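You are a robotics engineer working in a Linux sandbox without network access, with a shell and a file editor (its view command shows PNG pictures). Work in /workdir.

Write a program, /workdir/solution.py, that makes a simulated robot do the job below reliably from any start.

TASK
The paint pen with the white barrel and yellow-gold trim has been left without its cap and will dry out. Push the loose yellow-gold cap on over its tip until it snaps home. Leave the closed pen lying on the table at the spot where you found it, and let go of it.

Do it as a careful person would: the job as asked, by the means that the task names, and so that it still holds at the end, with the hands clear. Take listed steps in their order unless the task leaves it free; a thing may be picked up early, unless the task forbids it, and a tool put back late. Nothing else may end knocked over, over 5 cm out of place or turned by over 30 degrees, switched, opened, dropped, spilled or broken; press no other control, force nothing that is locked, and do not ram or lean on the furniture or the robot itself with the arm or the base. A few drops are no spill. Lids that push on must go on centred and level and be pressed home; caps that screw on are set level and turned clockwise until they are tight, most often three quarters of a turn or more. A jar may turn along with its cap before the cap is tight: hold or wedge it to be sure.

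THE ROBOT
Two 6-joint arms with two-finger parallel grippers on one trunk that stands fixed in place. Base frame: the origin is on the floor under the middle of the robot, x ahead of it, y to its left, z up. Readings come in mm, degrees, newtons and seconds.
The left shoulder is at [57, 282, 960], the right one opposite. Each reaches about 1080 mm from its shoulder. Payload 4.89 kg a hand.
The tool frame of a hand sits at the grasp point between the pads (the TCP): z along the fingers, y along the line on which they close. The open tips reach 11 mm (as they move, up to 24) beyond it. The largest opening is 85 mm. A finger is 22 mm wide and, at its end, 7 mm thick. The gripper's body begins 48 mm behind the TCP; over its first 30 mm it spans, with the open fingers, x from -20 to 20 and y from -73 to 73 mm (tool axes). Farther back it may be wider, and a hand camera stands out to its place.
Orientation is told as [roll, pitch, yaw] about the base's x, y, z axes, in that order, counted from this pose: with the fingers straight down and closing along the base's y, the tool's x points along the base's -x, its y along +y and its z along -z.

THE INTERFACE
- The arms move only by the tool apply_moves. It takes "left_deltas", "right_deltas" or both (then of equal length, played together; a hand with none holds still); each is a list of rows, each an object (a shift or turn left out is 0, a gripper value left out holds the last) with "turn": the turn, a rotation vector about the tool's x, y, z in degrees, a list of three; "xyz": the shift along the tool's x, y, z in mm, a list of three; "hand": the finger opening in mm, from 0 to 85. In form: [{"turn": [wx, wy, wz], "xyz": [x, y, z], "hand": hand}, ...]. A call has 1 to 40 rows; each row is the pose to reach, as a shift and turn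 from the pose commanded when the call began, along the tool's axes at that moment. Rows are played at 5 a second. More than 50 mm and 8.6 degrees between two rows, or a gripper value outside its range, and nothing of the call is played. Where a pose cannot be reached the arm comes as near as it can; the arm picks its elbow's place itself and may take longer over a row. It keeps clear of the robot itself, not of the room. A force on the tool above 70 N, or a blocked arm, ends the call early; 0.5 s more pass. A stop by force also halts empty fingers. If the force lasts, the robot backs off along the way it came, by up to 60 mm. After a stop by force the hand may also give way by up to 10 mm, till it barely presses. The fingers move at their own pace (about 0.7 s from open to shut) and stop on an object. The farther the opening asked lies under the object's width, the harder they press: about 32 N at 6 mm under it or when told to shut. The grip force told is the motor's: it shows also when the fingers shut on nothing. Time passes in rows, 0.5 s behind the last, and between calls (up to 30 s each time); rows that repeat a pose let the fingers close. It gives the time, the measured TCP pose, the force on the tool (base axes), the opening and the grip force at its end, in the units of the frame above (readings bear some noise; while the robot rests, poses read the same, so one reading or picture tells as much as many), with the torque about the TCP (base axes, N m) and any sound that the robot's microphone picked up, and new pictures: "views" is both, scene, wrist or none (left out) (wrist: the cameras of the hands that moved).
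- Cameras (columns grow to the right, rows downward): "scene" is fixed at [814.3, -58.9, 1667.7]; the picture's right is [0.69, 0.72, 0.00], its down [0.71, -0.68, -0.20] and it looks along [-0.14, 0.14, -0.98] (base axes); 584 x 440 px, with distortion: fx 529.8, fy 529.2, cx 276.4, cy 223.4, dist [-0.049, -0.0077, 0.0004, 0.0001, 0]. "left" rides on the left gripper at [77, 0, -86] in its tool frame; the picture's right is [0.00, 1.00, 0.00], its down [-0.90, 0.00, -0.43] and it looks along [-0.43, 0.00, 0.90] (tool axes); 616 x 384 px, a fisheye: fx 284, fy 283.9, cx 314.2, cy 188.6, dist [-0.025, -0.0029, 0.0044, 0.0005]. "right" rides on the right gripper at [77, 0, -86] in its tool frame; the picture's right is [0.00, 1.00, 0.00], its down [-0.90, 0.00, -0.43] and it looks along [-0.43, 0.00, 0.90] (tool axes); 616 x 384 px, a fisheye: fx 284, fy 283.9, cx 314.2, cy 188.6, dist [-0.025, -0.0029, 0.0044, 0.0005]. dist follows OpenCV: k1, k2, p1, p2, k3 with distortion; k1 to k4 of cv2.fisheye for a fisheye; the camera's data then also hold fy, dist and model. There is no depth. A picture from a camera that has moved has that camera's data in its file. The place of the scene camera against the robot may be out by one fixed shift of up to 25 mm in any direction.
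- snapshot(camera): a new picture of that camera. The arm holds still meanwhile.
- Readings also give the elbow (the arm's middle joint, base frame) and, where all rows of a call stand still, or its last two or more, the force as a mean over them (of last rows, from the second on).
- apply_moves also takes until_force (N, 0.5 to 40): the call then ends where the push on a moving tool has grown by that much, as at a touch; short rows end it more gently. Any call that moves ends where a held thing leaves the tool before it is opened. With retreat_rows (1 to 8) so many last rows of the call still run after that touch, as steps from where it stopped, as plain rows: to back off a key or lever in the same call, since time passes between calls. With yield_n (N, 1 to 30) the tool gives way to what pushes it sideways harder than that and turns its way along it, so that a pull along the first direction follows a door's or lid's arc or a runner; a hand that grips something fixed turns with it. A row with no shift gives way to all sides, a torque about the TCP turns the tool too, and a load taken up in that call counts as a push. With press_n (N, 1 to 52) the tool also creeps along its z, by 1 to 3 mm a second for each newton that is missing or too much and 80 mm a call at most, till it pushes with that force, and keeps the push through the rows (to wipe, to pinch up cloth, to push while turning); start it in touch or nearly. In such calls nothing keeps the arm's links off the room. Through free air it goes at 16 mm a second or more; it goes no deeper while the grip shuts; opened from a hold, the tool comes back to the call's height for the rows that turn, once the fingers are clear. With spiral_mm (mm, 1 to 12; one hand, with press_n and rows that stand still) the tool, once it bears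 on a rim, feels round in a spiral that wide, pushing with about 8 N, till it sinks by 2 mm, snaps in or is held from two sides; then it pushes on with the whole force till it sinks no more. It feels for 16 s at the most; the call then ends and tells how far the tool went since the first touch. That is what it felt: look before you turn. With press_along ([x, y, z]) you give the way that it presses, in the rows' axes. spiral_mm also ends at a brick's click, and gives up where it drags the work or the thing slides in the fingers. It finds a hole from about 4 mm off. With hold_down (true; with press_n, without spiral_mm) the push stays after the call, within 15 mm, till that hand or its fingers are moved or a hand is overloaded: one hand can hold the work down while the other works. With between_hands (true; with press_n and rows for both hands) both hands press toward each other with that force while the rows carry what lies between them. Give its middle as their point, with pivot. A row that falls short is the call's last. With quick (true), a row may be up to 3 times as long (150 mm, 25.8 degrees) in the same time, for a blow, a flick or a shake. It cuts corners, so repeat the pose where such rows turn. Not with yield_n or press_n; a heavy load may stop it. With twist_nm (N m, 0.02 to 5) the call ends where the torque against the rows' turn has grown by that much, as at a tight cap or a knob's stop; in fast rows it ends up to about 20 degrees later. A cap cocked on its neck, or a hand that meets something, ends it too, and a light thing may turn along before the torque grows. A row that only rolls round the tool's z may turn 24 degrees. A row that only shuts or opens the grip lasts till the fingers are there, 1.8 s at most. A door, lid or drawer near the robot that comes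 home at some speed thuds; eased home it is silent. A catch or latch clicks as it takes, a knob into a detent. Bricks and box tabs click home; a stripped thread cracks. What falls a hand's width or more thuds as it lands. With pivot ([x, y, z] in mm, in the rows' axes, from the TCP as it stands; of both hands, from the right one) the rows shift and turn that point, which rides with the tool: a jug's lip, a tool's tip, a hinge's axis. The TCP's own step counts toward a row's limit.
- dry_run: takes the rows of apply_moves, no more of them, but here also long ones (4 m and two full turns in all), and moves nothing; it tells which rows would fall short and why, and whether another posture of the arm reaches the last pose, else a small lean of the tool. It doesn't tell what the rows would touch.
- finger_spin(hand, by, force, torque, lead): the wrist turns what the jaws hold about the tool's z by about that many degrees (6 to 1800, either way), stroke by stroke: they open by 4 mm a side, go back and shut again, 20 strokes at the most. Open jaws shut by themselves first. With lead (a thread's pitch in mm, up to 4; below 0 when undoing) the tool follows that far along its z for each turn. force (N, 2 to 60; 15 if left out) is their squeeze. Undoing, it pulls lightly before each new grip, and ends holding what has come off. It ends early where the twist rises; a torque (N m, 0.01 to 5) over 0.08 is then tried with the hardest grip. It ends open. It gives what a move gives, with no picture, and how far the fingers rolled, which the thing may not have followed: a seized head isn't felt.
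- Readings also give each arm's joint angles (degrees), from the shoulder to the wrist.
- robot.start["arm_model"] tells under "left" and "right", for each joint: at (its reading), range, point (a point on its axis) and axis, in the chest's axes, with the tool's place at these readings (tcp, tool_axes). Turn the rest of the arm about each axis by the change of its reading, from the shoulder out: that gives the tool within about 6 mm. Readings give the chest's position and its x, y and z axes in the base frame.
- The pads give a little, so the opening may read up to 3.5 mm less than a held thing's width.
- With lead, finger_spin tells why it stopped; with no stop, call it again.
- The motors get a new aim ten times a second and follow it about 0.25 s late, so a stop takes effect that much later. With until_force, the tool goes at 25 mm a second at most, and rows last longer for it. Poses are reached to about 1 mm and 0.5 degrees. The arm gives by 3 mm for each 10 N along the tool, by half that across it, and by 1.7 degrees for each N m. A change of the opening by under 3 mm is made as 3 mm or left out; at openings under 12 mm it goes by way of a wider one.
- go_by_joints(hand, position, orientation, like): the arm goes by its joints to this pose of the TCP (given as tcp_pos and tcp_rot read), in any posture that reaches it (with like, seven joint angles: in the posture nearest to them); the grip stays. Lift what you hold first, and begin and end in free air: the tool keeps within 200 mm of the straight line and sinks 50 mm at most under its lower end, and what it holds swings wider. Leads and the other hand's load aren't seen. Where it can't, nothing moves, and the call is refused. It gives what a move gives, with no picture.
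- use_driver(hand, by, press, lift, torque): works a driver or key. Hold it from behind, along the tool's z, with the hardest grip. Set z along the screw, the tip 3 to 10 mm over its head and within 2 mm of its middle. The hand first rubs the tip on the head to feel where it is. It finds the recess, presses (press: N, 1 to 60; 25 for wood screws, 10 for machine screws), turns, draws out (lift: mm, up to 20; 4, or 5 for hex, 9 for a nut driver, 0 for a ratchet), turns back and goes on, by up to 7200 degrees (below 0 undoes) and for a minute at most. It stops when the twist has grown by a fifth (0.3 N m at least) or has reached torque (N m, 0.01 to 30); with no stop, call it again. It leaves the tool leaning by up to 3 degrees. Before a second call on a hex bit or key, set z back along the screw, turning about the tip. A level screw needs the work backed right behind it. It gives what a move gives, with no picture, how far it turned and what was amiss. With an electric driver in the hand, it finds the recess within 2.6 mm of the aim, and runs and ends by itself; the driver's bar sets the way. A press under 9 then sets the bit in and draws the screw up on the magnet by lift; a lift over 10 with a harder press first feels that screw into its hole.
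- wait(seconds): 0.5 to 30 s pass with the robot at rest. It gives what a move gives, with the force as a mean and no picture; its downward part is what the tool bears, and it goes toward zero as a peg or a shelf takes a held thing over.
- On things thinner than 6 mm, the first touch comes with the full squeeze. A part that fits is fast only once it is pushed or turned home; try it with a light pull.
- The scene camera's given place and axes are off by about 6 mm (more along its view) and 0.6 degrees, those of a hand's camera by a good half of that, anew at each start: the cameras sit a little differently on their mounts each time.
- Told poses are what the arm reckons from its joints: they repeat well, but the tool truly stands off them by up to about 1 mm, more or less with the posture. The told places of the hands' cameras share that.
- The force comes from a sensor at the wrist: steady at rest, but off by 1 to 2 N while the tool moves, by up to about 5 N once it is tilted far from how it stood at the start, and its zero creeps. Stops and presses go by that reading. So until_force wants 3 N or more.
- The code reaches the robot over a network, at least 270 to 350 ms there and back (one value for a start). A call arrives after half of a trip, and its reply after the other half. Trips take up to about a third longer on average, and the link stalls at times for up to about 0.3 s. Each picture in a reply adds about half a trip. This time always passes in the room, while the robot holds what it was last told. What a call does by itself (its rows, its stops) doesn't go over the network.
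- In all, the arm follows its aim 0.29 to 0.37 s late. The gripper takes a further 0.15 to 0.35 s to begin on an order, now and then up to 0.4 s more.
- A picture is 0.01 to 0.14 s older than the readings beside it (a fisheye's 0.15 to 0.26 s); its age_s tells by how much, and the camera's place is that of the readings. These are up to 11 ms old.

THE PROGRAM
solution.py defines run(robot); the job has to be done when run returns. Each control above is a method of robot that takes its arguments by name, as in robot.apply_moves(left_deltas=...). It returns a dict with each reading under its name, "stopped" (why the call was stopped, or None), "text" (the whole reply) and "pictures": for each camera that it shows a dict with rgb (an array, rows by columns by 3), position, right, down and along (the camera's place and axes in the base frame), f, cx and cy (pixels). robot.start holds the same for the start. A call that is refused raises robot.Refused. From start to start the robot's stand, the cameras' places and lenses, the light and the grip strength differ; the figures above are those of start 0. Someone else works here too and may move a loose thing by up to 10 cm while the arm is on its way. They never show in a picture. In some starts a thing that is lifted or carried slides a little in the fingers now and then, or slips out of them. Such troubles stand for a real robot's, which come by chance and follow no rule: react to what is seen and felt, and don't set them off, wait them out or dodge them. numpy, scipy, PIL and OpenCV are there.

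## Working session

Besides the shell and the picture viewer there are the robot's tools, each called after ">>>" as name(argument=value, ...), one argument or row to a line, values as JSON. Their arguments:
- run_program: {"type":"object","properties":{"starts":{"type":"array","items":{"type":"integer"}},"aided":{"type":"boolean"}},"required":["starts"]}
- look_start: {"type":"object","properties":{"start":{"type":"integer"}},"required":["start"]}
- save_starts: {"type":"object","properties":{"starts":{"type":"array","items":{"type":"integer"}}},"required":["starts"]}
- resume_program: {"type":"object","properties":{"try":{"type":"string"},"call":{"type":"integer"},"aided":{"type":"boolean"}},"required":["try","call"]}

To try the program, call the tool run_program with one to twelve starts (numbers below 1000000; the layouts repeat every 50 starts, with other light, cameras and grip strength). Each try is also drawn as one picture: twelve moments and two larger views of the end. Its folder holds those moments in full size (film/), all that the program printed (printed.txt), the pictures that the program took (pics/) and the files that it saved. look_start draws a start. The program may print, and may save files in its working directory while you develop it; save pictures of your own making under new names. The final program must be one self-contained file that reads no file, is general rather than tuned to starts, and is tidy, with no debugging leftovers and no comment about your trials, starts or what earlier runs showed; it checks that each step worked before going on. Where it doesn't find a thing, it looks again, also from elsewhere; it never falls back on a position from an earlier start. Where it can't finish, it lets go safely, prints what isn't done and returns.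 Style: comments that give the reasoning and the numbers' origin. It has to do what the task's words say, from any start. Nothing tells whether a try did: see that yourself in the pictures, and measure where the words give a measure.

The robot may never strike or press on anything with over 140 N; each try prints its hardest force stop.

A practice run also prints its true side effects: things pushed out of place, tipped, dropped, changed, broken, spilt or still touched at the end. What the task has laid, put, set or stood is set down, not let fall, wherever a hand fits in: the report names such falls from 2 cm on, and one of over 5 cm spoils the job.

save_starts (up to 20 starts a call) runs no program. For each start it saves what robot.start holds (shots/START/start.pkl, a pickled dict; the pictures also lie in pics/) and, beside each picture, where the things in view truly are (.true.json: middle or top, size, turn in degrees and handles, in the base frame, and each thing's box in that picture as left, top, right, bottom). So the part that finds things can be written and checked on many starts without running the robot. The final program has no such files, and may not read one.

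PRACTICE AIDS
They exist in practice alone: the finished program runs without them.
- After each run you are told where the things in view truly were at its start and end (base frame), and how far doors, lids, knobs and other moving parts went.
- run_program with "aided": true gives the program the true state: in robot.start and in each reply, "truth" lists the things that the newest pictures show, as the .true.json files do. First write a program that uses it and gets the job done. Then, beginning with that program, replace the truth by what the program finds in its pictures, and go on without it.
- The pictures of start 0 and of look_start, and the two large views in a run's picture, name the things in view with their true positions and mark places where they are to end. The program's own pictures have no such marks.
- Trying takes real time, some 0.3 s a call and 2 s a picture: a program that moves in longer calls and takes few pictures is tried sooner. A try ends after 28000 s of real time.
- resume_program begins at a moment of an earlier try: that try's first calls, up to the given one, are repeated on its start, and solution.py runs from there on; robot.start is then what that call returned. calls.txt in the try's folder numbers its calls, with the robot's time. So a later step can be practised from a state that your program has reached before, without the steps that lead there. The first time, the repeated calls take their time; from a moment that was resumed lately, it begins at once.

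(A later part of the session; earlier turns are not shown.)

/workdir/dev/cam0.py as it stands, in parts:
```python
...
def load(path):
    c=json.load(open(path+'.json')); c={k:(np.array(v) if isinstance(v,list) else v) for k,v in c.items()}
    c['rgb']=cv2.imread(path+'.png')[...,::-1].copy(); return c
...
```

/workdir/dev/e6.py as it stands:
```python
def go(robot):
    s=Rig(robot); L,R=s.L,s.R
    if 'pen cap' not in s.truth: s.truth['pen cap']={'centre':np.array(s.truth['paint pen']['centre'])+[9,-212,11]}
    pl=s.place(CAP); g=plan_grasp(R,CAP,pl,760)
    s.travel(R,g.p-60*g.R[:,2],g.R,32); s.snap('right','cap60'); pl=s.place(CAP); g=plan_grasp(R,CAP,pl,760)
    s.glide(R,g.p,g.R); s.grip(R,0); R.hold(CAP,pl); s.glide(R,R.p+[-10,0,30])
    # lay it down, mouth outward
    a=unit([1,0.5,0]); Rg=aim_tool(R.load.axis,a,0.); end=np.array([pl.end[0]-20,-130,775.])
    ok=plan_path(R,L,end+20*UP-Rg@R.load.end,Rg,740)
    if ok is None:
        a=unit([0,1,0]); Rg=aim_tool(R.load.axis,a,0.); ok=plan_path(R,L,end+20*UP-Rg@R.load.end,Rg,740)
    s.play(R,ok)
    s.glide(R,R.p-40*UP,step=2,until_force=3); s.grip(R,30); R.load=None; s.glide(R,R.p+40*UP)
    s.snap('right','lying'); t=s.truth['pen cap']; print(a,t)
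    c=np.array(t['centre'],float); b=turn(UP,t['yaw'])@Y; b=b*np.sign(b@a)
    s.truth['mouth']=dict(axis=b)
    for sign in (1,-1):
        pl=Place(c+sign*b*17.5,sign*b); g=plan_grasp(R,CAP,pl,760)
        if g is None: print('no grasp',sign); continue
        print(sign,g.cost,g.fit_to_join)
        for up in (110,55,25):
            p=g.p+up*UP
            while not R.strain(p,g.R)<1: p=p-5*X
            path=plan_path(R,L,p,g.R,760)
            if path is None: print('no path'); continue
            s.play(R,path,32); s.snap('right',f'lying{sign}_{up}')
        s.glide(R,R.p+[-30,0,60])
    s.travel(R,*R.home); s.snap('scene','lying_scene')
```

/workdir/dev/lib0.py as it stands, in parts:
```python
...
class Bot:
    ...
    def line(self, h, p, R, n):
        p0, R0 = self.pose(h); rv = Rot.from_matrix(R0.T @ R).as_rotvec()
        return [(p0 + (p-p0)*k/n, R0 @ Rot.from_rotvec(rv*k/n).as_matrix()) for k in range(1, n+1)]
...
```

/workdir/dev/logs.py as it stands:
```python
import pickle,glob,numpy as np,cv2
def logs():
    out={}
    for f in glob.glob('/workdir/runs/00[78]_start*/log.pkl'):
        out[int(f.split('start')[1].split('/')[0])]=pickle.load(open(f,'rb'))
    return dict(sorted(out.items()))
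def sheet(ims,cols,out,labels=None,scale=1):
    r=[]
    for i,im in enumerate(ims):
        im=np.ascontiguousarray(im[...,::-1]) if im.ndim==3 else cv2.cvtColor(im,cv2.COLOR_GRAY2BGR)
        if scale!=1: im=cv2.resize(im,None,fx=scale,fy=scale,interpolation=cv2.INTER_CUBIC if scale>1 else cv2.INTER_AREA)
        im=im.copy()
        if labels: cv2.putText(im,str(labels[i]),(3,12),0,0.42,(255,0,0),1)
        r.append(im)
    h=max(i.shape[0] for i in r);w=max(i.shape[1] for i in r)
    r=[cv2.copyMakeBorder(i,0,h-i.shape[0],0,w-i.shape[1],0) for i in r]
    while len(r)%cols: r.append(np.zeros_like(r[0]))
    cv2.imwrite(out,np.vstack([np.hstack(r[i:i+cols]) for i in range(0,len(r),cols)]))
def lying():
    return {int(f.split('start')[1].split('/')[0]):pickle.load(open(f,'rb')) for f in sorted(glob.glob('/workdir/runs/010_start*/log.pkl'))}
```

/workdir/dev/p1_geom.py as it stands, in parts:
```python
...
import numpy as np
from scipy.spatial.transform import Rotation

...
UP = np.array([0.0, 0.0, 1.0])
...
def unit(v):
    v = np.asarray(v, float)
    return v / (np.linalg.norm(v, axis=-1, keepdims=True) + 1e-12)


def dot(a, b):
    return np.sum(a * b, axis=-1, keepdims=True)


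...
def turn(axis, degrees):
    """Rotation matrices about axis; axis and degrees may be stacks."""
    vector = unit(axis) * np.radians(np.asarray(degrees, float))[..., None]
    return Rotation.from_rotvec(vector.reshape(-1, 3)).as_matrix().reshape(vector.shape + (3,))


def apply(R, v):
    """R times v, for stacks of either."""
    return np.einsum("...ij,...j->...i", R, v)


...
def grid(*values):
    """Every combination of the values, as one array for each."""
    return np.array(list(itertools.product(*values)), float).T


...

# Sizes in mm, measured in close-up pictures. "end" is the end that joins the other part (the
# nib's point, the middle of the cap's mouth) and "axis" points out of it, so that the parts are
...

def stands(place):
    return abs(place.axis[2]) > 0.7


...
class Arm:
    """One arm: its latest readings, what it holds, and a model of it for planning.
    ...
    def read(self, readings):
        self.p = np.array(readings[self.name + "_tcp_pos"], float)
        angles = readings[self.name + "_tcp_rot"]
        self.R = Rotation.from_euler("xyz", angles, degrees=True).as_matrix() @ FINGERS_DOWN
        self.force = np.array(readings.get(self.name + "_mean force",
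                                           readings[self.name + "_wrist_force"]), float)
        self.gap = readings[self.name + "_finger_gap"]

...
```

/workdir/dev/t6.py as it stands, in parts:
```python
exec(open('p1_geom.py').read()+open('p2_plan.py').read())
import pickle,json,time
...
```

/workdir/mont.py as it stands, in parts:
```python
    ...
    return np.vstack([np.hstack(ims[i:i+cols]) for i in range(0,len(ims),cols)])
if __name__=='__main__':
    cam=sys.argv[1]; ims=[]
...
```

View /tmp/a.png

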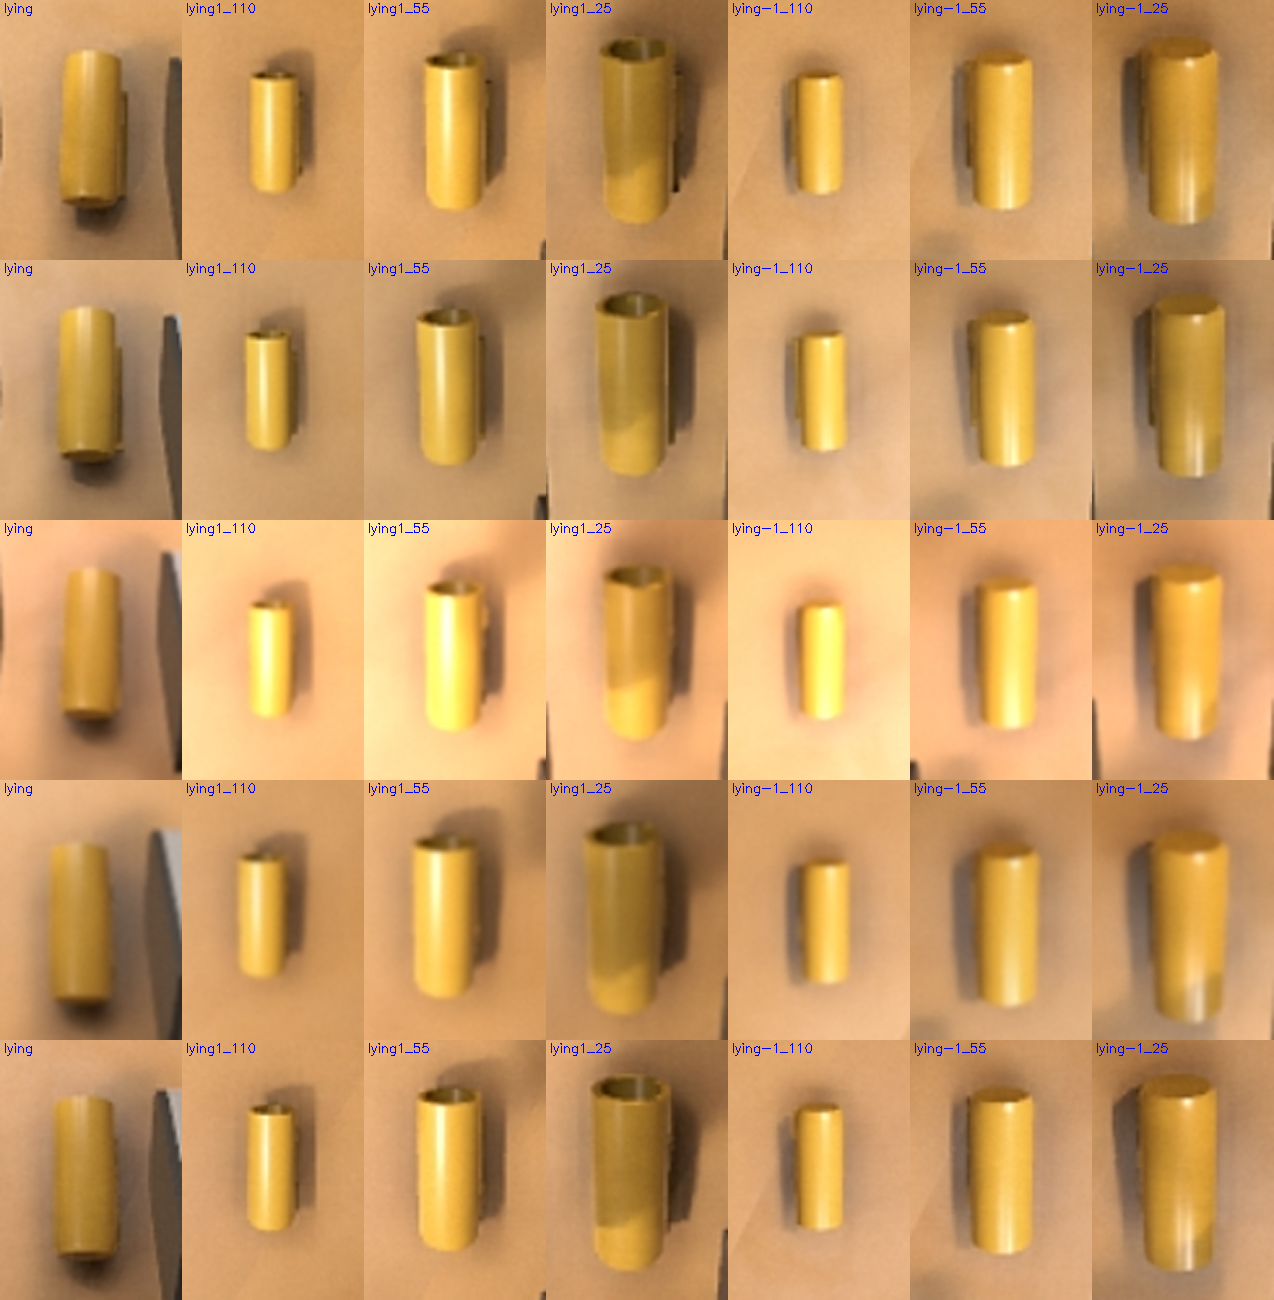

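```bash
cd /workdir/dev; python - <<'EOF'
s=open('p1_geom.py').read()
a=s.index('# Sizes in mm, measured in close-up'); b=s.index('def stands(place)')
new='''# The tint of a pixel is its blue divided by its green. Shade and exposure hardly change it, and
# it sets the gold parts, the brown paper on the table and anything white or grey well apart.
GOLD, PAPER, WHITE = 0.35, 0.60, 0.95

Place = namedtuple("Place", "end axis")
Load = namedtuple("Load", "thing end axis")     # a held thing, in the tool frame


class Thing:
    """A round part, given as sections (from, to, radius at from, radius at to, tint) in mm.

    Its Place has an "end", which joins the other part (the nib's point, the middle of the cap's
    mouth), and an "axis" that points out of that end. Sections count back from the end.
    """

    def __init__(self, name, sections):
        self.name, self.sections = name, sections
        self.front, self.length = sections[0][0], sections[-1][1]
        self.radius = sections[-1][3]
        # Points on the edges that a camera sees: how far back, the radius, the angle round the
        # axis, the step in tint, whether it lies on a ring, and which way that ring bulges.
        edges = []
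        for start, stop, r_start, r_stop, tint in sections:
            count = int((stop - start) / 4) + 2
            for t in (np.arange(count) + 0.5) / count:
                edges += [(start + t * (stop - start), r_start + t * (r_stop - r_start), angle,
                           tint - PAPER, 0, 0) for angle in (0, np.pi)]
        rings = [(self.front, sections[0][2], sections[0][4] - PAPER, 1),
                 (self.length, self.radius, PAPER - sections[-1][4], -1)]
        rings += [(b[0], min(a[3], b[2]), b[4] - a[4], 0)
                  for a, b in zip(sections, sections[1:]) if a[4] != b[4]]
        for back, radius, step, bulge in rings:
            edges += [(back, radius, angle, step, 1, bulge)
                      for angle in np.radians(np.linspace(40, 140, int(radius) + 2))]
        self.edges = np.array(edges).T[..., None]


# The sizes are measured in close-up pictures from the hand cameras.
SEAT = 28.0             # from the nib's point to the shoulder that the cap's mouth comes up to
BAND = 52.0             # ... and to the middle of the gold band
BARREL = [(47, 57, 6.5, 6.5, GOLD), (57, 126, 6.5, 6.5, WHITE)]
PEN = Thing("pen", [(0, 6.5, 1.2, 1.5, GOLD), (6.5, 17, 3.0, 5.2, WHITE),
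                    (17, SEAT, 5.2, 5.2, WHITE), (SEAT, 47, 6.5, 6.5, WHITE)] + BARREL)
CAP = Thing("cap", [(0, 35, 7.0, 7.0, GOLD)])


def capped_pen(gap):
    """The pen with its cap on, the cap's mouth standing so far off the shoulder."""
    mouth = SEAT - gap
    return Thing("capped pen", [(mouth - CAP.length, mouth, 7.0, 7.0, GOLD),
                                (mouth, 47, 6.5, 6.5, WHITE)] + BARREL)


CAPPED = capped_pen(0)


def middle(thing, place):
    return place.end - place.axis * thing.length / 2


'''
open('p1_geom.py','w').write((s[:a]+new+s[b:]).replace('from scipy.spatial','from scipy import ndimage\nfrom scipy.spatial'))
EOF
cat > p3_see.py <<'EOF'
# ---------------------------------------------------------------- seeing

Sighting = namedtuple("Sighting", "thing place score")


class View:
    """One picture and the camera that took it."""

    def __init__(self, picture):
        self.eye = np.array(picture["position"], float)
        self.axes = np.array([picture["right"], picture["down"], picture["along"]], float)
        self.focal = np.array([picture["f"], picture.get("fy", picture["f"])], float)
        self.centre = np.array([picture["cx"], picture["cy"]], float)
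        self.dist = np.array(picture.get("dist", np.zeros(5)), float)
        self.fisheye = picture.get("model") == "fisheye"
        rgb = cv2.GaussianBlur(np.asarray(picture["rgb"], np.float32), (0, 0), 0.8)
        self.brightness = rgb.mean(axis=2)
        self.tint = (rgb[..., 2] + 8) / (rgb[..., 1] + 8)   # the 8 calms the grain in dark places

    def pixels(self, points):
        x, y, z = np.moveaxis((points - self.eye) @ self.axes.T, -1, 0)
        k = self.dist
        if self.fisheye:
            r = np.hypot(x, y) + 1e-9
            off_axis = np.arctan2(r, z)
            scale = off_axis * np.polyval([k[3], k[2], k[1], k[0], 1], off_axis ** 2) / r
        else:       # the tangential terms are under half a pixel and are left out
            scale = np.polyval([k[4], k[1], k[0], 1], (x * x + y * y) / z ** 2) / z
        return np.stack([x * scale, y * scale], axis=-1) * self.focal + self.centre

    def ray(self, pixel):
        undistort = cv2.fisheye.undistortPoints if self.fisheye else cv2.undistortPoints
        x, y = undistort(((pixel - self.centre) / self.focal)[None, None], np.eye(3), self.dist)[0, 0]
        return unit(np.array([x, y, 1.0]) @ self.axes)

    def sample(self, image, points):
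        u, v = np.moveaxis(self.pixels(points), -1, 0)
        return ndimage.map_coordinates(image, [v, u], order=1, mode="nearest")

    def pixel_size(self, point):
        return np.linalg.norm(point - self.eye) / self.focal[0]

    def outline(self, thing, place):
        """The thing's edge points as seen from here, and the directions across those edges."""
        back, radius, angle, _, on_ring, bulge = thing.edges
        axis = place.axis[..., None, :]
        centre = place.end[..., None, :] - back * axis
        sight = unit(centre - self.eye)
        side = unit(np.cross(sight, axis))
        ahead = np.cross(side, sight)
        # A ring shows as half an ellipse: at an end the outer half, elsewhere the near one.
        squash = dot(sight, axis)
        squash = np.where(bulge == 0, squash, bulge * np.abs(squash))
        points = centre + radius * (np.cos(angle) * side + squash * np.sin(angle) * ahead)
        across = np.where(on_ring, squash, 1) * np.cos(angle) * side + np.sin(angle) * ahead
        return points, unit(across)

    def edge_match(self, thing, place, reach):
        """For each edge point, up to 1 where the tint steps as it should within +-reach mm."""
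        points, across = self.outline(thing, place)
        step = (self.sample(self.tint, points - reach * across)
                - self.sample(self.tint, points + reach * across))
        return np.tanh(1.2 * step / thing.edges[3, :, 0])

    def refine(self, thing, place, shifts, pivot_axis, degrees):
        """The best matching place near the given one, by the cross-entropy method.

        The rows of shifts (mm), and degrees about pivot_axis, are the spreads to search. Edges are
        first felt for from half the thing's radius away, in the end from about one pixel.
        """
        pivot = place.end - place.axis * (CAP.length / 2 if thing is CAP else BAND)
        finest = 1.2 * self.pixel_size(pivot)

        def placed(q):
            R = turn(pivot_axis, q[..., -1] * degrees)
            return Place(pivot + q[..., :-1] @ shifts + apply(R, place.end - pivot),
                         apply(R, place.axis))

        random = np.random.default_rng(0)
        mean, spread = np.zeros(len(shifts) + 1), np.eye(len(shifts) + 1)
        for stage, reach in enumerate(np.maximum(4.5 * 0.75 ** np.arange(12), finest)):
            q = random.multivariate_normal(mean, spread, 100 if stage else 400)
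            score = self.edge_match(thing, placed(q), reach).mean(axis=-1)
            best = q[np.argsort(0.002 * np.sum(q * q, axis=1) - score)[:16]]
            spread = 0.2 * spread + 0.8 * (best - mean).T @ (best - mean) / len(best)
            mean = best.mean(axis=0)
        place = placed(mean)
        return Sighting(thing, place, self.edge_match(thing, place, 2 * finest).mean())

    def gold_spots(self):
        """Directions of the gold blobs in the picture, the plainest first."""
        depth = cv2.medianBlur(np.uint8(np.clip(self.tint, 0, 1) * 255), 61) / 255 - self.tint
        labels, count = ndimage.label(depth > 0.09)
        index = np.arange(1, count + 1)
        mass = ndimage.sum(depth, labels, index)
        index = index[np.argsort(-mass)[:min(25, np.sum(mass > 0.5))]]
        return [self.ray(np.array([u, v])) for v, u in ndimage.center_of_mass(depth, labels, index)]

    def find(self, things, table, doubt=0.0, near=None, within=np.inf):
        """The best sighting of one of the things on the table, or None.

        Each gold blob is tried as the cap or as the pen's band, turned every way. With doubt (mm),
        the table's height is sought too: it shows in how large the thing looks.
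        """
        guesses = []
        for ray, thing in itertools.product(self.gold_spots(), things):
            if ray[2] > -0.2:
                continue
            heading, lift = grid(range(0, 360, 5), (-doubt, 0, doubt) if doubt > 10 else [0])
            axis = apply(turn(UP, heading), X)
            height = table + lift + thing.radius
            if thing is CAP:        # it may also stand, mouth down
                axis = np.vstack([axis, -UP])
                height = np.append(height, table + CAP.length / 2)
            blob = self.eye + ray * ((height - self.eye[2]) / ray[2])[:, None]
            if near is not None and np.linalg.norm(blob[0] - near) > within + doubt:
                continue
            end = blob + axis * (CAP.length / 2 if thing is CAP else BAND)
            score = self.edge_match(thing, Place(end, axis), 3.5).mean(axis=-1)
            for k in {np.argmax(score), len(score) - 1} if thing is CAP else [np.argmax(score)]:
                guesses.append(Sighting(thing, Place(end[k], axis[k]), score[k]))
        sightings = []
        for thing, place, _ in sorted(guesses, key=lambda guess: -guess.score)[:4]:
            sight = unit(middle(thing, place) - self.eye)
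            shifts = np.array([3 * X, 3 * Y, sight / sight[2] * doubt / 2])
            sightings.append(self.refine(thing, place, shifts, UP, 4))
        return sightings
EOF
cat > t8.py <<'EOF'
import sys,time
exec(open('p1_geom.py').read()+open('p3_see.py').read())
from logs import *
import json
np.set_printoptions(precision=1,suppress=True)
for s in range(40):
    st=pickle.load(open(f'/workdir/shots/{s}/start.pkl','rb'))
    T={}
    for c in('scene','left','right'):
        for t in json.load(open(f'/workdir/shots/{s}/pics/000_{c}.true.json'))['things']: T[t['name']]=t
    pen=np.array(T['paint pen']['centre']); cap=np.array(T['pen cap']['centre']) if 'pen cap' in T else pen+[9,-212,11]
    t0=time.time(); v=View(st['pictures']['scene']); a=v.find([PEN,CAPPED],750,50); t1=time.time()
    a.sort(key=lambda x:-x.score); z=a[0].place.end[2]-6.5
    b=v.find([CAP],z); b.sort(key=lambda x:-x.score)
    print(s,f'{t1-t0:.2f}',a[0].thing.name,middle(PEN,a[0].place)-pen,[round(x.score,2) for x in a],'|',[(round(x.score,2),int(stands(x.place)),int(np.linalg.norm(middle(CAP,x.place)-cap))) for x in b],v.pixels(cap).round())
EOF
python t8.py 2>&1 | sed 's/np.float64//g;s/np.float32//g'
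```

```text
0 0.31 pen [ -1.6 -19.4  23.8] [(0.6), (0.38), (0.17), (0.14)] | [((0.74), 1, 30), ((0.37), 1, 206), ((0.24), 1, 591), ((0.22), 1, 535)] [287. 378.]
1 0.42 pen [-1.9  1.  22.5] [(0.63), (0.63), (0.41), (0.41)] | [((0.75), 1, 23), ((0.52), 1, 627), ((0.37), 0, 660), ((0.33), 1, 221)] [211. 371.]
2 0.39 pen [-1.5 -1.4 22.1] [(0.61), (0.61), (0.4), (0.4)] | [((0.72), 1, 22), ((0.44), 1, 913), ((0.42), 1, 723), ((0.39), 1, 778)] [233. 376.]
3 0.25 pen [ 1.1 -3.1 30.2] [(0.58), (0.38), (0.14), (0.14)] | [((0.76), 1, 30), ((0.53), 1, 220), ((0.42), 1, 728), ((0.34), 0, 596)] [195. 347.]
4 0.42 pen [ 2.1 -5.6 14.6] [(0.6), (0.39), (0.15), (0.15)] | [((0.77), 1, 16), ((0.5), 0, 647), ((0.38), 1, 216), ((0.34), 0, 568)] [258. 380.]
5 0.43 pen [ 5.4  3.9 34.8] [(0.61), (0.39), (0.18), (0.17)] | [((0.76), 1, 35), ((0.7), 1, 229), ((0.6), 0, 633), ((0.36), 0, 641)] [186. 330.]
6 0.40 pen [10.4 -5.6 32.7] [(0.51), (0.34), (0.25), (0.19)] | [((0.79), 1, 34), ((0.51), 0, 489), ((0.49), 1, 215), ((0.49), 0, 342)] [334. 214.]
7 0.38 pen [-10.    0.6  27.8] [(0.56), (0.56), (0.36), (0.36)] | [((0.78), 1, 30), ((0.6), 1, 225), ((0.44), 1, 788), ((0.44), 0, 604)] [163. 352.]
8 0.36 pen [13.9  3.6 48.2] [(0.56), (0.36), (0.19), (0.17)] | [((0.79), 1, 50), ((0.71), 1, 231), ((0.41), 0, 668), ((0.41), 1, 659)] [201. 328.]
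9 0.33 pen [-3.4  2.1 12.5] [(0.58), (0.38), (0.22), (0.22)] | [((0.75), 1, 13), ((0.49), 0, 964), ((0.35), 0, 830), ((0.32), 0, 278)] [330. 401.]
10 0.44 capped pen [-645.  -810.5   93.6] [(0.24), (0.19), (0.18), (0.14)] | [((0.77), 1, 93), ((0.5), 0, 980), ((0.48), 1, 817), ((0.35), 0, 401)] [254. 330.]
11 0.43 pen [-2.7 -3.1 28.2] [(0.62), (0.62), (0.41), (0.41)] | [((0.73), 1, 28), ((0.51), 0, 790), ((0.35), 0, 526), ((0.34), 0, 800)] [232. 383.]
12 0.40 pen [ 1.5 -1.9 23.7] [(0.57), (0.57), (0.38), (0.38)] | [((0.72), 1, 23), ((0.45), 1, 223), ((0.43), 0, 597), ((0.41), 1, 588)] [202. 365.]
13 0.29 pen [ 4.8  5.5 29.7] [(0.58), (0.38), (0.2), (0.18)] | [((0.79), 1, 31), ((0.76), 1, 229), ((0.54), 0, 467), ((0.5), 1, 459)] [204. 228.]
14 0.39 pen [ 6.6 -6.9 23.3] [(0.53), (0.35), (0.15), (0.15)] | [((0.7), 1, 25), ((0.33), 0, 515), ((0.31), 1, 561), ((0.3), 1, 212)] [306. 380.]
15 0.44 pen [ 8.3  4.2 21.1] [(0.61), (0.61), (0.39), (0.39)] | [((0.75), 1, 23), ((0.74), 1, 228), ((0.74), 1, 228), ((0.47), 1, 673)] [144. 369.]
16 0.32 pen [-8.   3.2 13.7] [(0.52), (0.35), (0.17), (0.15)] | [((0.76), 1, 16), ((0.51), 1, 222), ((0.41), 1, 598), ((0.32), 0, 272)] [404. 254.]
17 0.34 pen [  4.7 -14.1  21.3] [(0.55), (0.36), (0.18), (0.15)] | [((0.71), 1, 26), ((0.44), 0, 864), ((0.31), 1, 646), ((0.3), 0, 504)] [326. 399.]
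18 0.37 pen [ 1.2 -3.1 33.2] [(0.61), (0.61), (0.39), (0.39)] | [((0.76), 1, 33), ((0.55), 1, 221), ((0.39), 1, 745), ((0.33), 0, 819)] [158. 373.]
19 0.40 pen [-8.4  9.   3.4] [(0.57), (0.37), (0.19), (0.17)] | [((0.69), 1, 10), ((0.4), 0, 629), ((0.39), 1, 625), ((0.34), 0, 699)] [279. 390.]
20 0.41 pen [1.9 4.4 7.6] [(0.6), (0.6), (0.39), (0.39)] | [((0.75), 1, 8), ((0.43), 1, 660), ((0.35), 0, 570), ((0.32), 1, 554)] [276. 356.]
21 0.29 pen [-1.2 15.1 20.2] [(0.52), (0.35), (0.14), (0.12)] | [((0.74), 1, 24), ((0.42), 0, 846), ((0.32), 0, 282), ((0.15), 0, 736)] [336. 399.]
22 0.45 pen [-4.4 10.3 28.6] [(0.54), (0.35), (0.19), (0.13)] | [((0.72), 1, 31), ((0.56), 1, 863), ((0.5), 1, 233), ((0.37), 0, 576)] [211. 355.]
23 0.41 pen [ 5.1  3.1 30.2] [(0.6), (0.38), (0.23), (0.14)] | [((0.73), 1, 31), ((0.39), 1, 224), ((0.33), 0, 644), ((0.3), 0, 908)] [210. 376.]
24 0.32 pen [-4.5 -9.4  7.1] [(0.54), (0.36), (0.17), (0.16)] | [((0.72), 1, 15), ((0.49), 1, 210), ((0.36), 0, 584), ((0.32), 1, 728)] [305. 363.]
25 0.45 pen [-0.8 -1.5  5.7] [(0.6), (0.6), (0.39), (0.39)] | [((0.73), 1, 6), ((0.39), 0, 741), ((0.35), 0, 545), ((0.33), 0, 470)] [269. 395.]
26 0.45 pen [-288.3  533.8   62.4] [(0.19), (0.17), (0.16), (0.07)] | [((0.75), 1, 63), ((0.59), 0, 1146), ((0.52), 1, 804), ((0.36), 0, 1046)] [178. 328.]
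27 0.37 pen [-2.5 -4.5 23. ] [(0.54), (0.37), (0.21), (0.16)] | [((0.79), 1, 23), ((0.5), 1, 215), ((0.47), 0, 568), ((0.41), 1, 517)] [388. 369.]
28 0.37 pen [ 1.8 -2.7 16. ] [(0.61), (0.39), (0.21), (0.16)] | [((0.76), 1, 16), ((0.56), 0, 842), ((0.46), 1, 830), ((0.41), 0, 695)] [249. 406.]
29 0.35 pen [-12.4  -5.8  33.4] [(0.55), (0.55), (0.36), (0.35)] | [((0.79), 1, 35), ((0.57), 1, 220), ((0.57), 1, 220), ((0.52), 1, 761)] [185. 381.]
30 0.41 pen [-8.2 -3.8 12.7] [(0.61), (0.6), (0.4), (0.4)] | [((0.78), 1, 15), ((0.55), 1, 217), ((0.55), 1, 662), ((0.37), 0, 599)] [193. 394.]
31 0.35 pen [ 7.1 -0.3 18.4] [(0.49), (0.32), (0.16), (0.14)] | [((0.71), 1, 19), ((0.41), 0, 554), ((0.39), 1, 500), ((0.34), 1, 606)] [371. 388.]
32 0.45 pen [-12.1   1.7   8. ] [(0.58), (0.38), (0.2), (0.2)] | [((0.75), 1, 13), ((0.44), 0, 709), ((0.42), 1, 224), ((0.41), 1, 703)] [245. 361.]
33 0.40 pen [ 5.5  2.4 21.8] [(0.59), (0.39), (0.19), (0.15)] | [((0.76), 1, 22), ((0.41), 1, 224), ((0.38), 0, 559), ((0.36), 1, 479)] [225. 370.]
34 0.29 pen [-11.9   6.2  37.5] [(0.58), (0.58), (0.38), (0.38)] | [((0.77), 1, 40), ((0.53), 1, 232), ((0.52), 1, 231), ((0.39), 0, 621)] [239. 359.]
35 0.31 pen [-11.7  -3.7  35.7] [(0.54), (0.35), (0.22), (0.2)] | [((0.78), 1, 37), ((0.49), 0, 627), ((0.44), 1, 622), ((0.41), 1, 220)] [236. 350.]
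36 0.33 pen [ 3.  -5.2 22.9] [(0.59), (0.39), (0.19), (0.17)] | [((0.77), 1, 23), ((0.69), 1, 217), ((0.49), 0, 544), ((0.37), 1, 544)] [175. 217.]
37 0.37 pen [ 6.2 -0.9 27. ] [(0.57), (0.37), (0.18), (0.17)] | [((0.74), 1, 27), ((0.38), 1, 224), ((0.34), 0, 491), ((0.33), 1, 640)] [225. 354.]
38 0.45 capped pen [-665.8  515.7   82.4] [(0.27), (0.2), (0.19), (0.15)] | [((0.73), 1, 82), ((0.46), 0, 1113), ((0.36), 0, 411), ((0.35), 0, 763)] [225. 332.]
39 0.43 pen [-9.2 -9.8 41.7] [(0.59), (0.38), (0.17), (0.15)] | [((0.77), 1, 43), ((0.7), 1, 217), ((0.5), 1, 797), ((0.48), 0, 809)] [217. 340.]
```

```bash
cd /workdir/dev; cat > t9.py <<'EOF'
exec(open('p1_geom.py').read()+open('p3_see.py').read())
from logs import *
L=logs()
def over(pic,thing,place,sc=4,pad=14):
    v=View(pic); pts,_=v.outline(thing,place); px=v.pixels(pts)
    lo=np.maximum(px.min(0)-pad,0).astype(int); hi=(px.max(0)+pad).astype(int)
    out=[]
    for im in (pic['rgb'],np.dstack([np.uint8(np.clip(v.tint*230,0,255))]*3)):
        im=cv2.resize(im[lo[1]:hi[1],lo[0]:hi[0]],None,fx=sc,fy=sc,interpolation=cv2.INTER_CUBIC)
        for p in px: cv2.circle(im,tuple(np.round(((p-lo+0.5)*sc-0.5)*16).astype(int)),20,(255,0,0),-1,cv2.LINE_AA,4)
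        out.append(im)
    return np.hstack(out)
if __name__=='__main__':
    np.set_printoptions(precision=1,suppress=True)
    ims=[]
    for s in L:
        print(s,end=' ')
        for x in L[s]:
            if x['tag'] in('pen130','pen60','pen25','pen6'):
                v=View(x['pic']); c=np.array(x['truth']['paint pen']['centre'])
                a=max(v.find([PEN],760,10,c,120),key=lambda z:z.score)
                print(middle(PEN,a.place)-c,round(float(a.score),2),end=' ')
                if s in(2,9) and x['tag'] in('pen60','pen6'): ims.append(over(x['pic'],PEN,a.place,3))
        print()
    sheet(ims,4,'/tmp/a.png')
    sheet([pickle.load(open(f'/workdir/shots/{s}/start.pkl','rb'))['pictures']['scene']['rgb'] for s in (10,26,38)],3,'/tmp/b.png',None,0.7)
EOF
python t9.py
```

```text
1 [ 1.9 -0.1  0.9] 0.69 [ 1.9 -0.1  0.3] 0.69 [ 1.8 -0.8 -0.2] 0.67 [ 2.  -0.9 -0.2] 0.66 
2 [ 1.8 -2.6 -4.1] 0.69 [ 2.3 -3.6 -5.3] 0.69 [ 2.5 -3.9 -5.7] 0.66 [ 2.5 -4.1 -6. ] 0.66 
3 [ 0.1  1.3 -0.3] 0.69 [-0.2  0.6 -1.5] 0.7 [-0.1  0.1 -1.6] 0.68 [-0.2  0.1 -1.6] 0.66 
4 [ 1.2 -1.   3. ] 0.68 [ 1.2 -0.9  2.2] 0.69 [ 1.3 -0.7  1.9] 0.66 [ 1.  -0.7  1.5] 0.65 
5 [-1.7  3.2  7.9] 0.69 [-1.4  2.9  7.4] 0.71 [-1.4  2.4  6.6] 0.69 [-1.4  2.2  6.6] 0.68 
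6 [4.1 1.  2.3] 0.69 [ 4.2 -0.1  1.2] 0.69 [-8.1  7.2  1. ] 0.39 [-5.   1.1  2.3] 0.43 
7 [-3.6  2.7  2.7] 0.67 [-2.9  2.4  1.5] 0.67 [-2.3  2.5  1.6] 0.62 [-2.3  2.6  1.3] 0.62 
8 [-0.5 -1.1  7.2] 0.63 [-0.4 -0.9  5.9] 0.65 [-0.1 -0.1  5.4] 0.63 [-0.2 -0.2  5.1] 0.62 
9 [-2.4  1.8  0.3] 0.67 [-2.   0.6 -0.2] 0.68 [-1.5  0.3 -0.8] 0.66 [-1.6  0.1 -1.2] 0.65 
10 [ 0.2 -3.2  1.5] 0.66 [ 0.3 -3.6 -0.2] 0.66 [ 0.6 -3.5 -0.8] 0.65 [ 0.7 -3.7 -1. ] 0.64 
11 [-2.4 -8.  -1. ] 0.7 [-2.1 -8.3 -1.6] 0.71 [-2.5 -8.  -1.8] 0.43 [-0.3 -8.  -2.5] 0.64 
12 [ 4.5 -0.4 -2. ] 0.69 [ 4.  -1.4 -3.6] 0.7 [ 4.1 -2.  -3.9] 0.66 [ 3.8 -2.1 -3.9] 0.65 
13 [-3.  -3.3  0.7] 0.66 [-40.8  -2.8  -0.9] 0.48 [1.7 2.  0.6] 0.45 
14 [-0.9  0.4  4.6] 0.7 [-0.4  0.5  4.9] 0.7 [-0.7  0.4  4.8] 0.68 [0.1 0.4 4.2] 0.66 
15 [ 0.3  1.6 -2.3] 0.67 [ 0.8  1.1 -3.3] 0.66 [ 0.7  1.1 -4.2] 0.67 [ 0.7  0.7 -4.3] 0.64 
16 [-2.3  1.2 -0.2] 0.67 [-2.3  1.1 -1. ] 0.67 [-2.3  0.7 -1.8] 0.66 [-2.   0.6 -2. ] 0.66 
```

View /tmp/a.png

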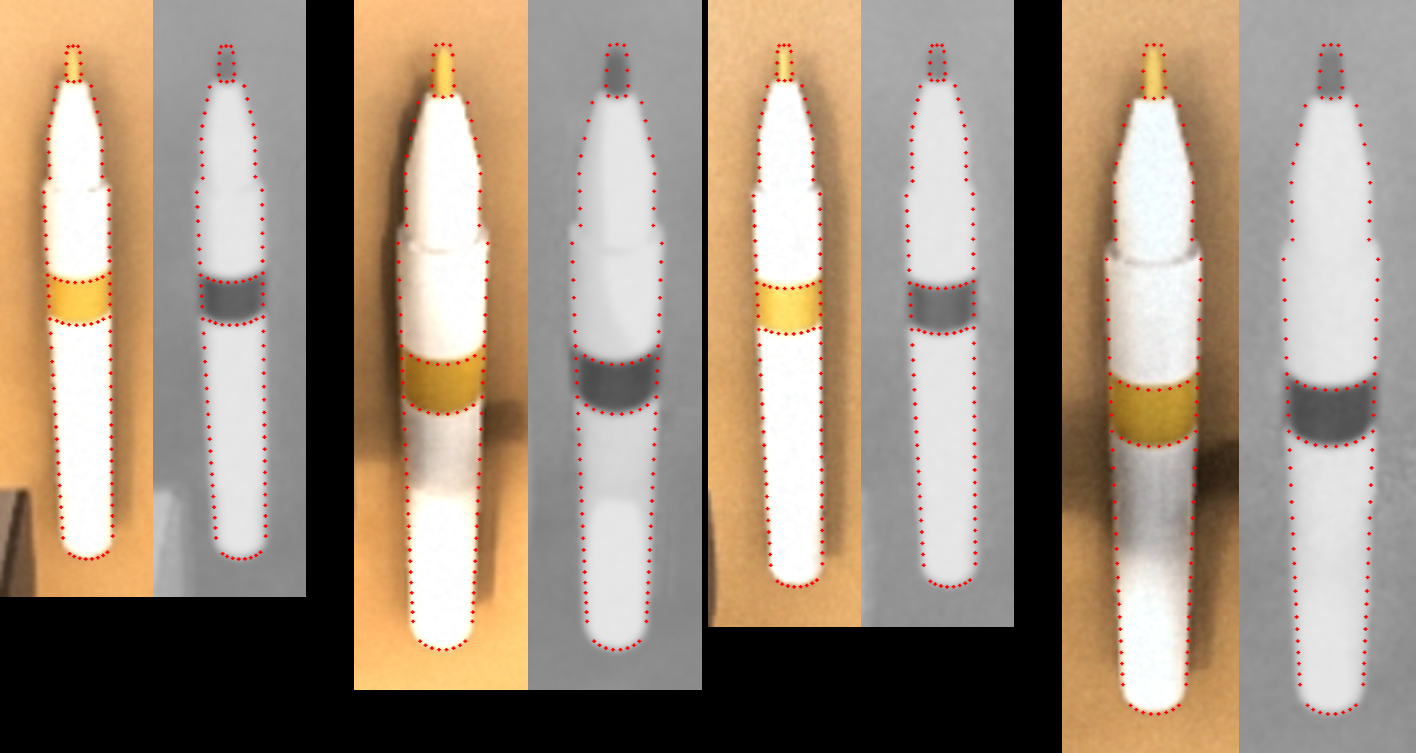

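View /tmp/b.png

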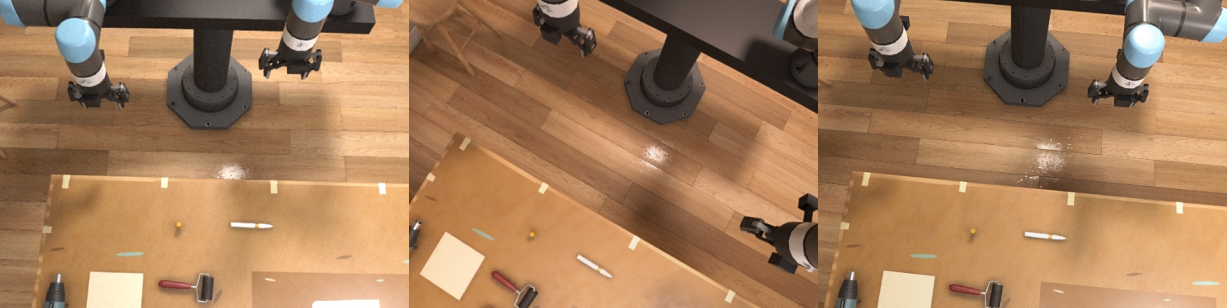

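```bash
cd /workdir/dev; cat > t10.py <<'EOF'
exec(open('p1_geom.py').read()+open('p3_see.py').read())
from logs import *
ims=[]
for s,c in ((3,'left'),(16,'left'),(9,'left')):
    st=pickle.load(open(f'/workdir/shots/{s}/start.pkl','rb')); pic=st['pictures'][c]; v=View(pic); a=Arm(c,st)
    print(a.R.T@(v.eye-a.p),a.gap)
    lo=np.array([395,205]); sc=4
    for im in (pic['rgb'],np.dstack([np.uint8(np.clip(v.tint*230,0,255))]*3)):
        im=cv2.resize(im[205:345,395:505],None,fx=sc,fy=sc,interpolation=cv2.INTER_CUBIC)
        C=np.array([[x,y,z] for x in(-11,11) for y in(a.gap/2,a.gap/2+7) for z in(11,-26)])
        px=(v.pixels(a.p+C@a.R.T)-lo+.5)*sc-.5
        for i in range(8):
            for j in range(i):
                if bin(i^j).count('1')==1: cv2.line(im,tuple(px[i].astype(int)),tuple(px[j].astype(int)),(255,0,0),1)
        ims.append(im)
sheet(ims[0::2]+ims[1::2],3,'/tmp/a.png')
EOF
python t10.py
```

```text
[ 77.    0.  -86.2] 85.0
[ 76.80093022   0.46595787 -85.9       ] 85.0
[ 76.85073726  -0.26613271 -85.96600116] 85.3
```

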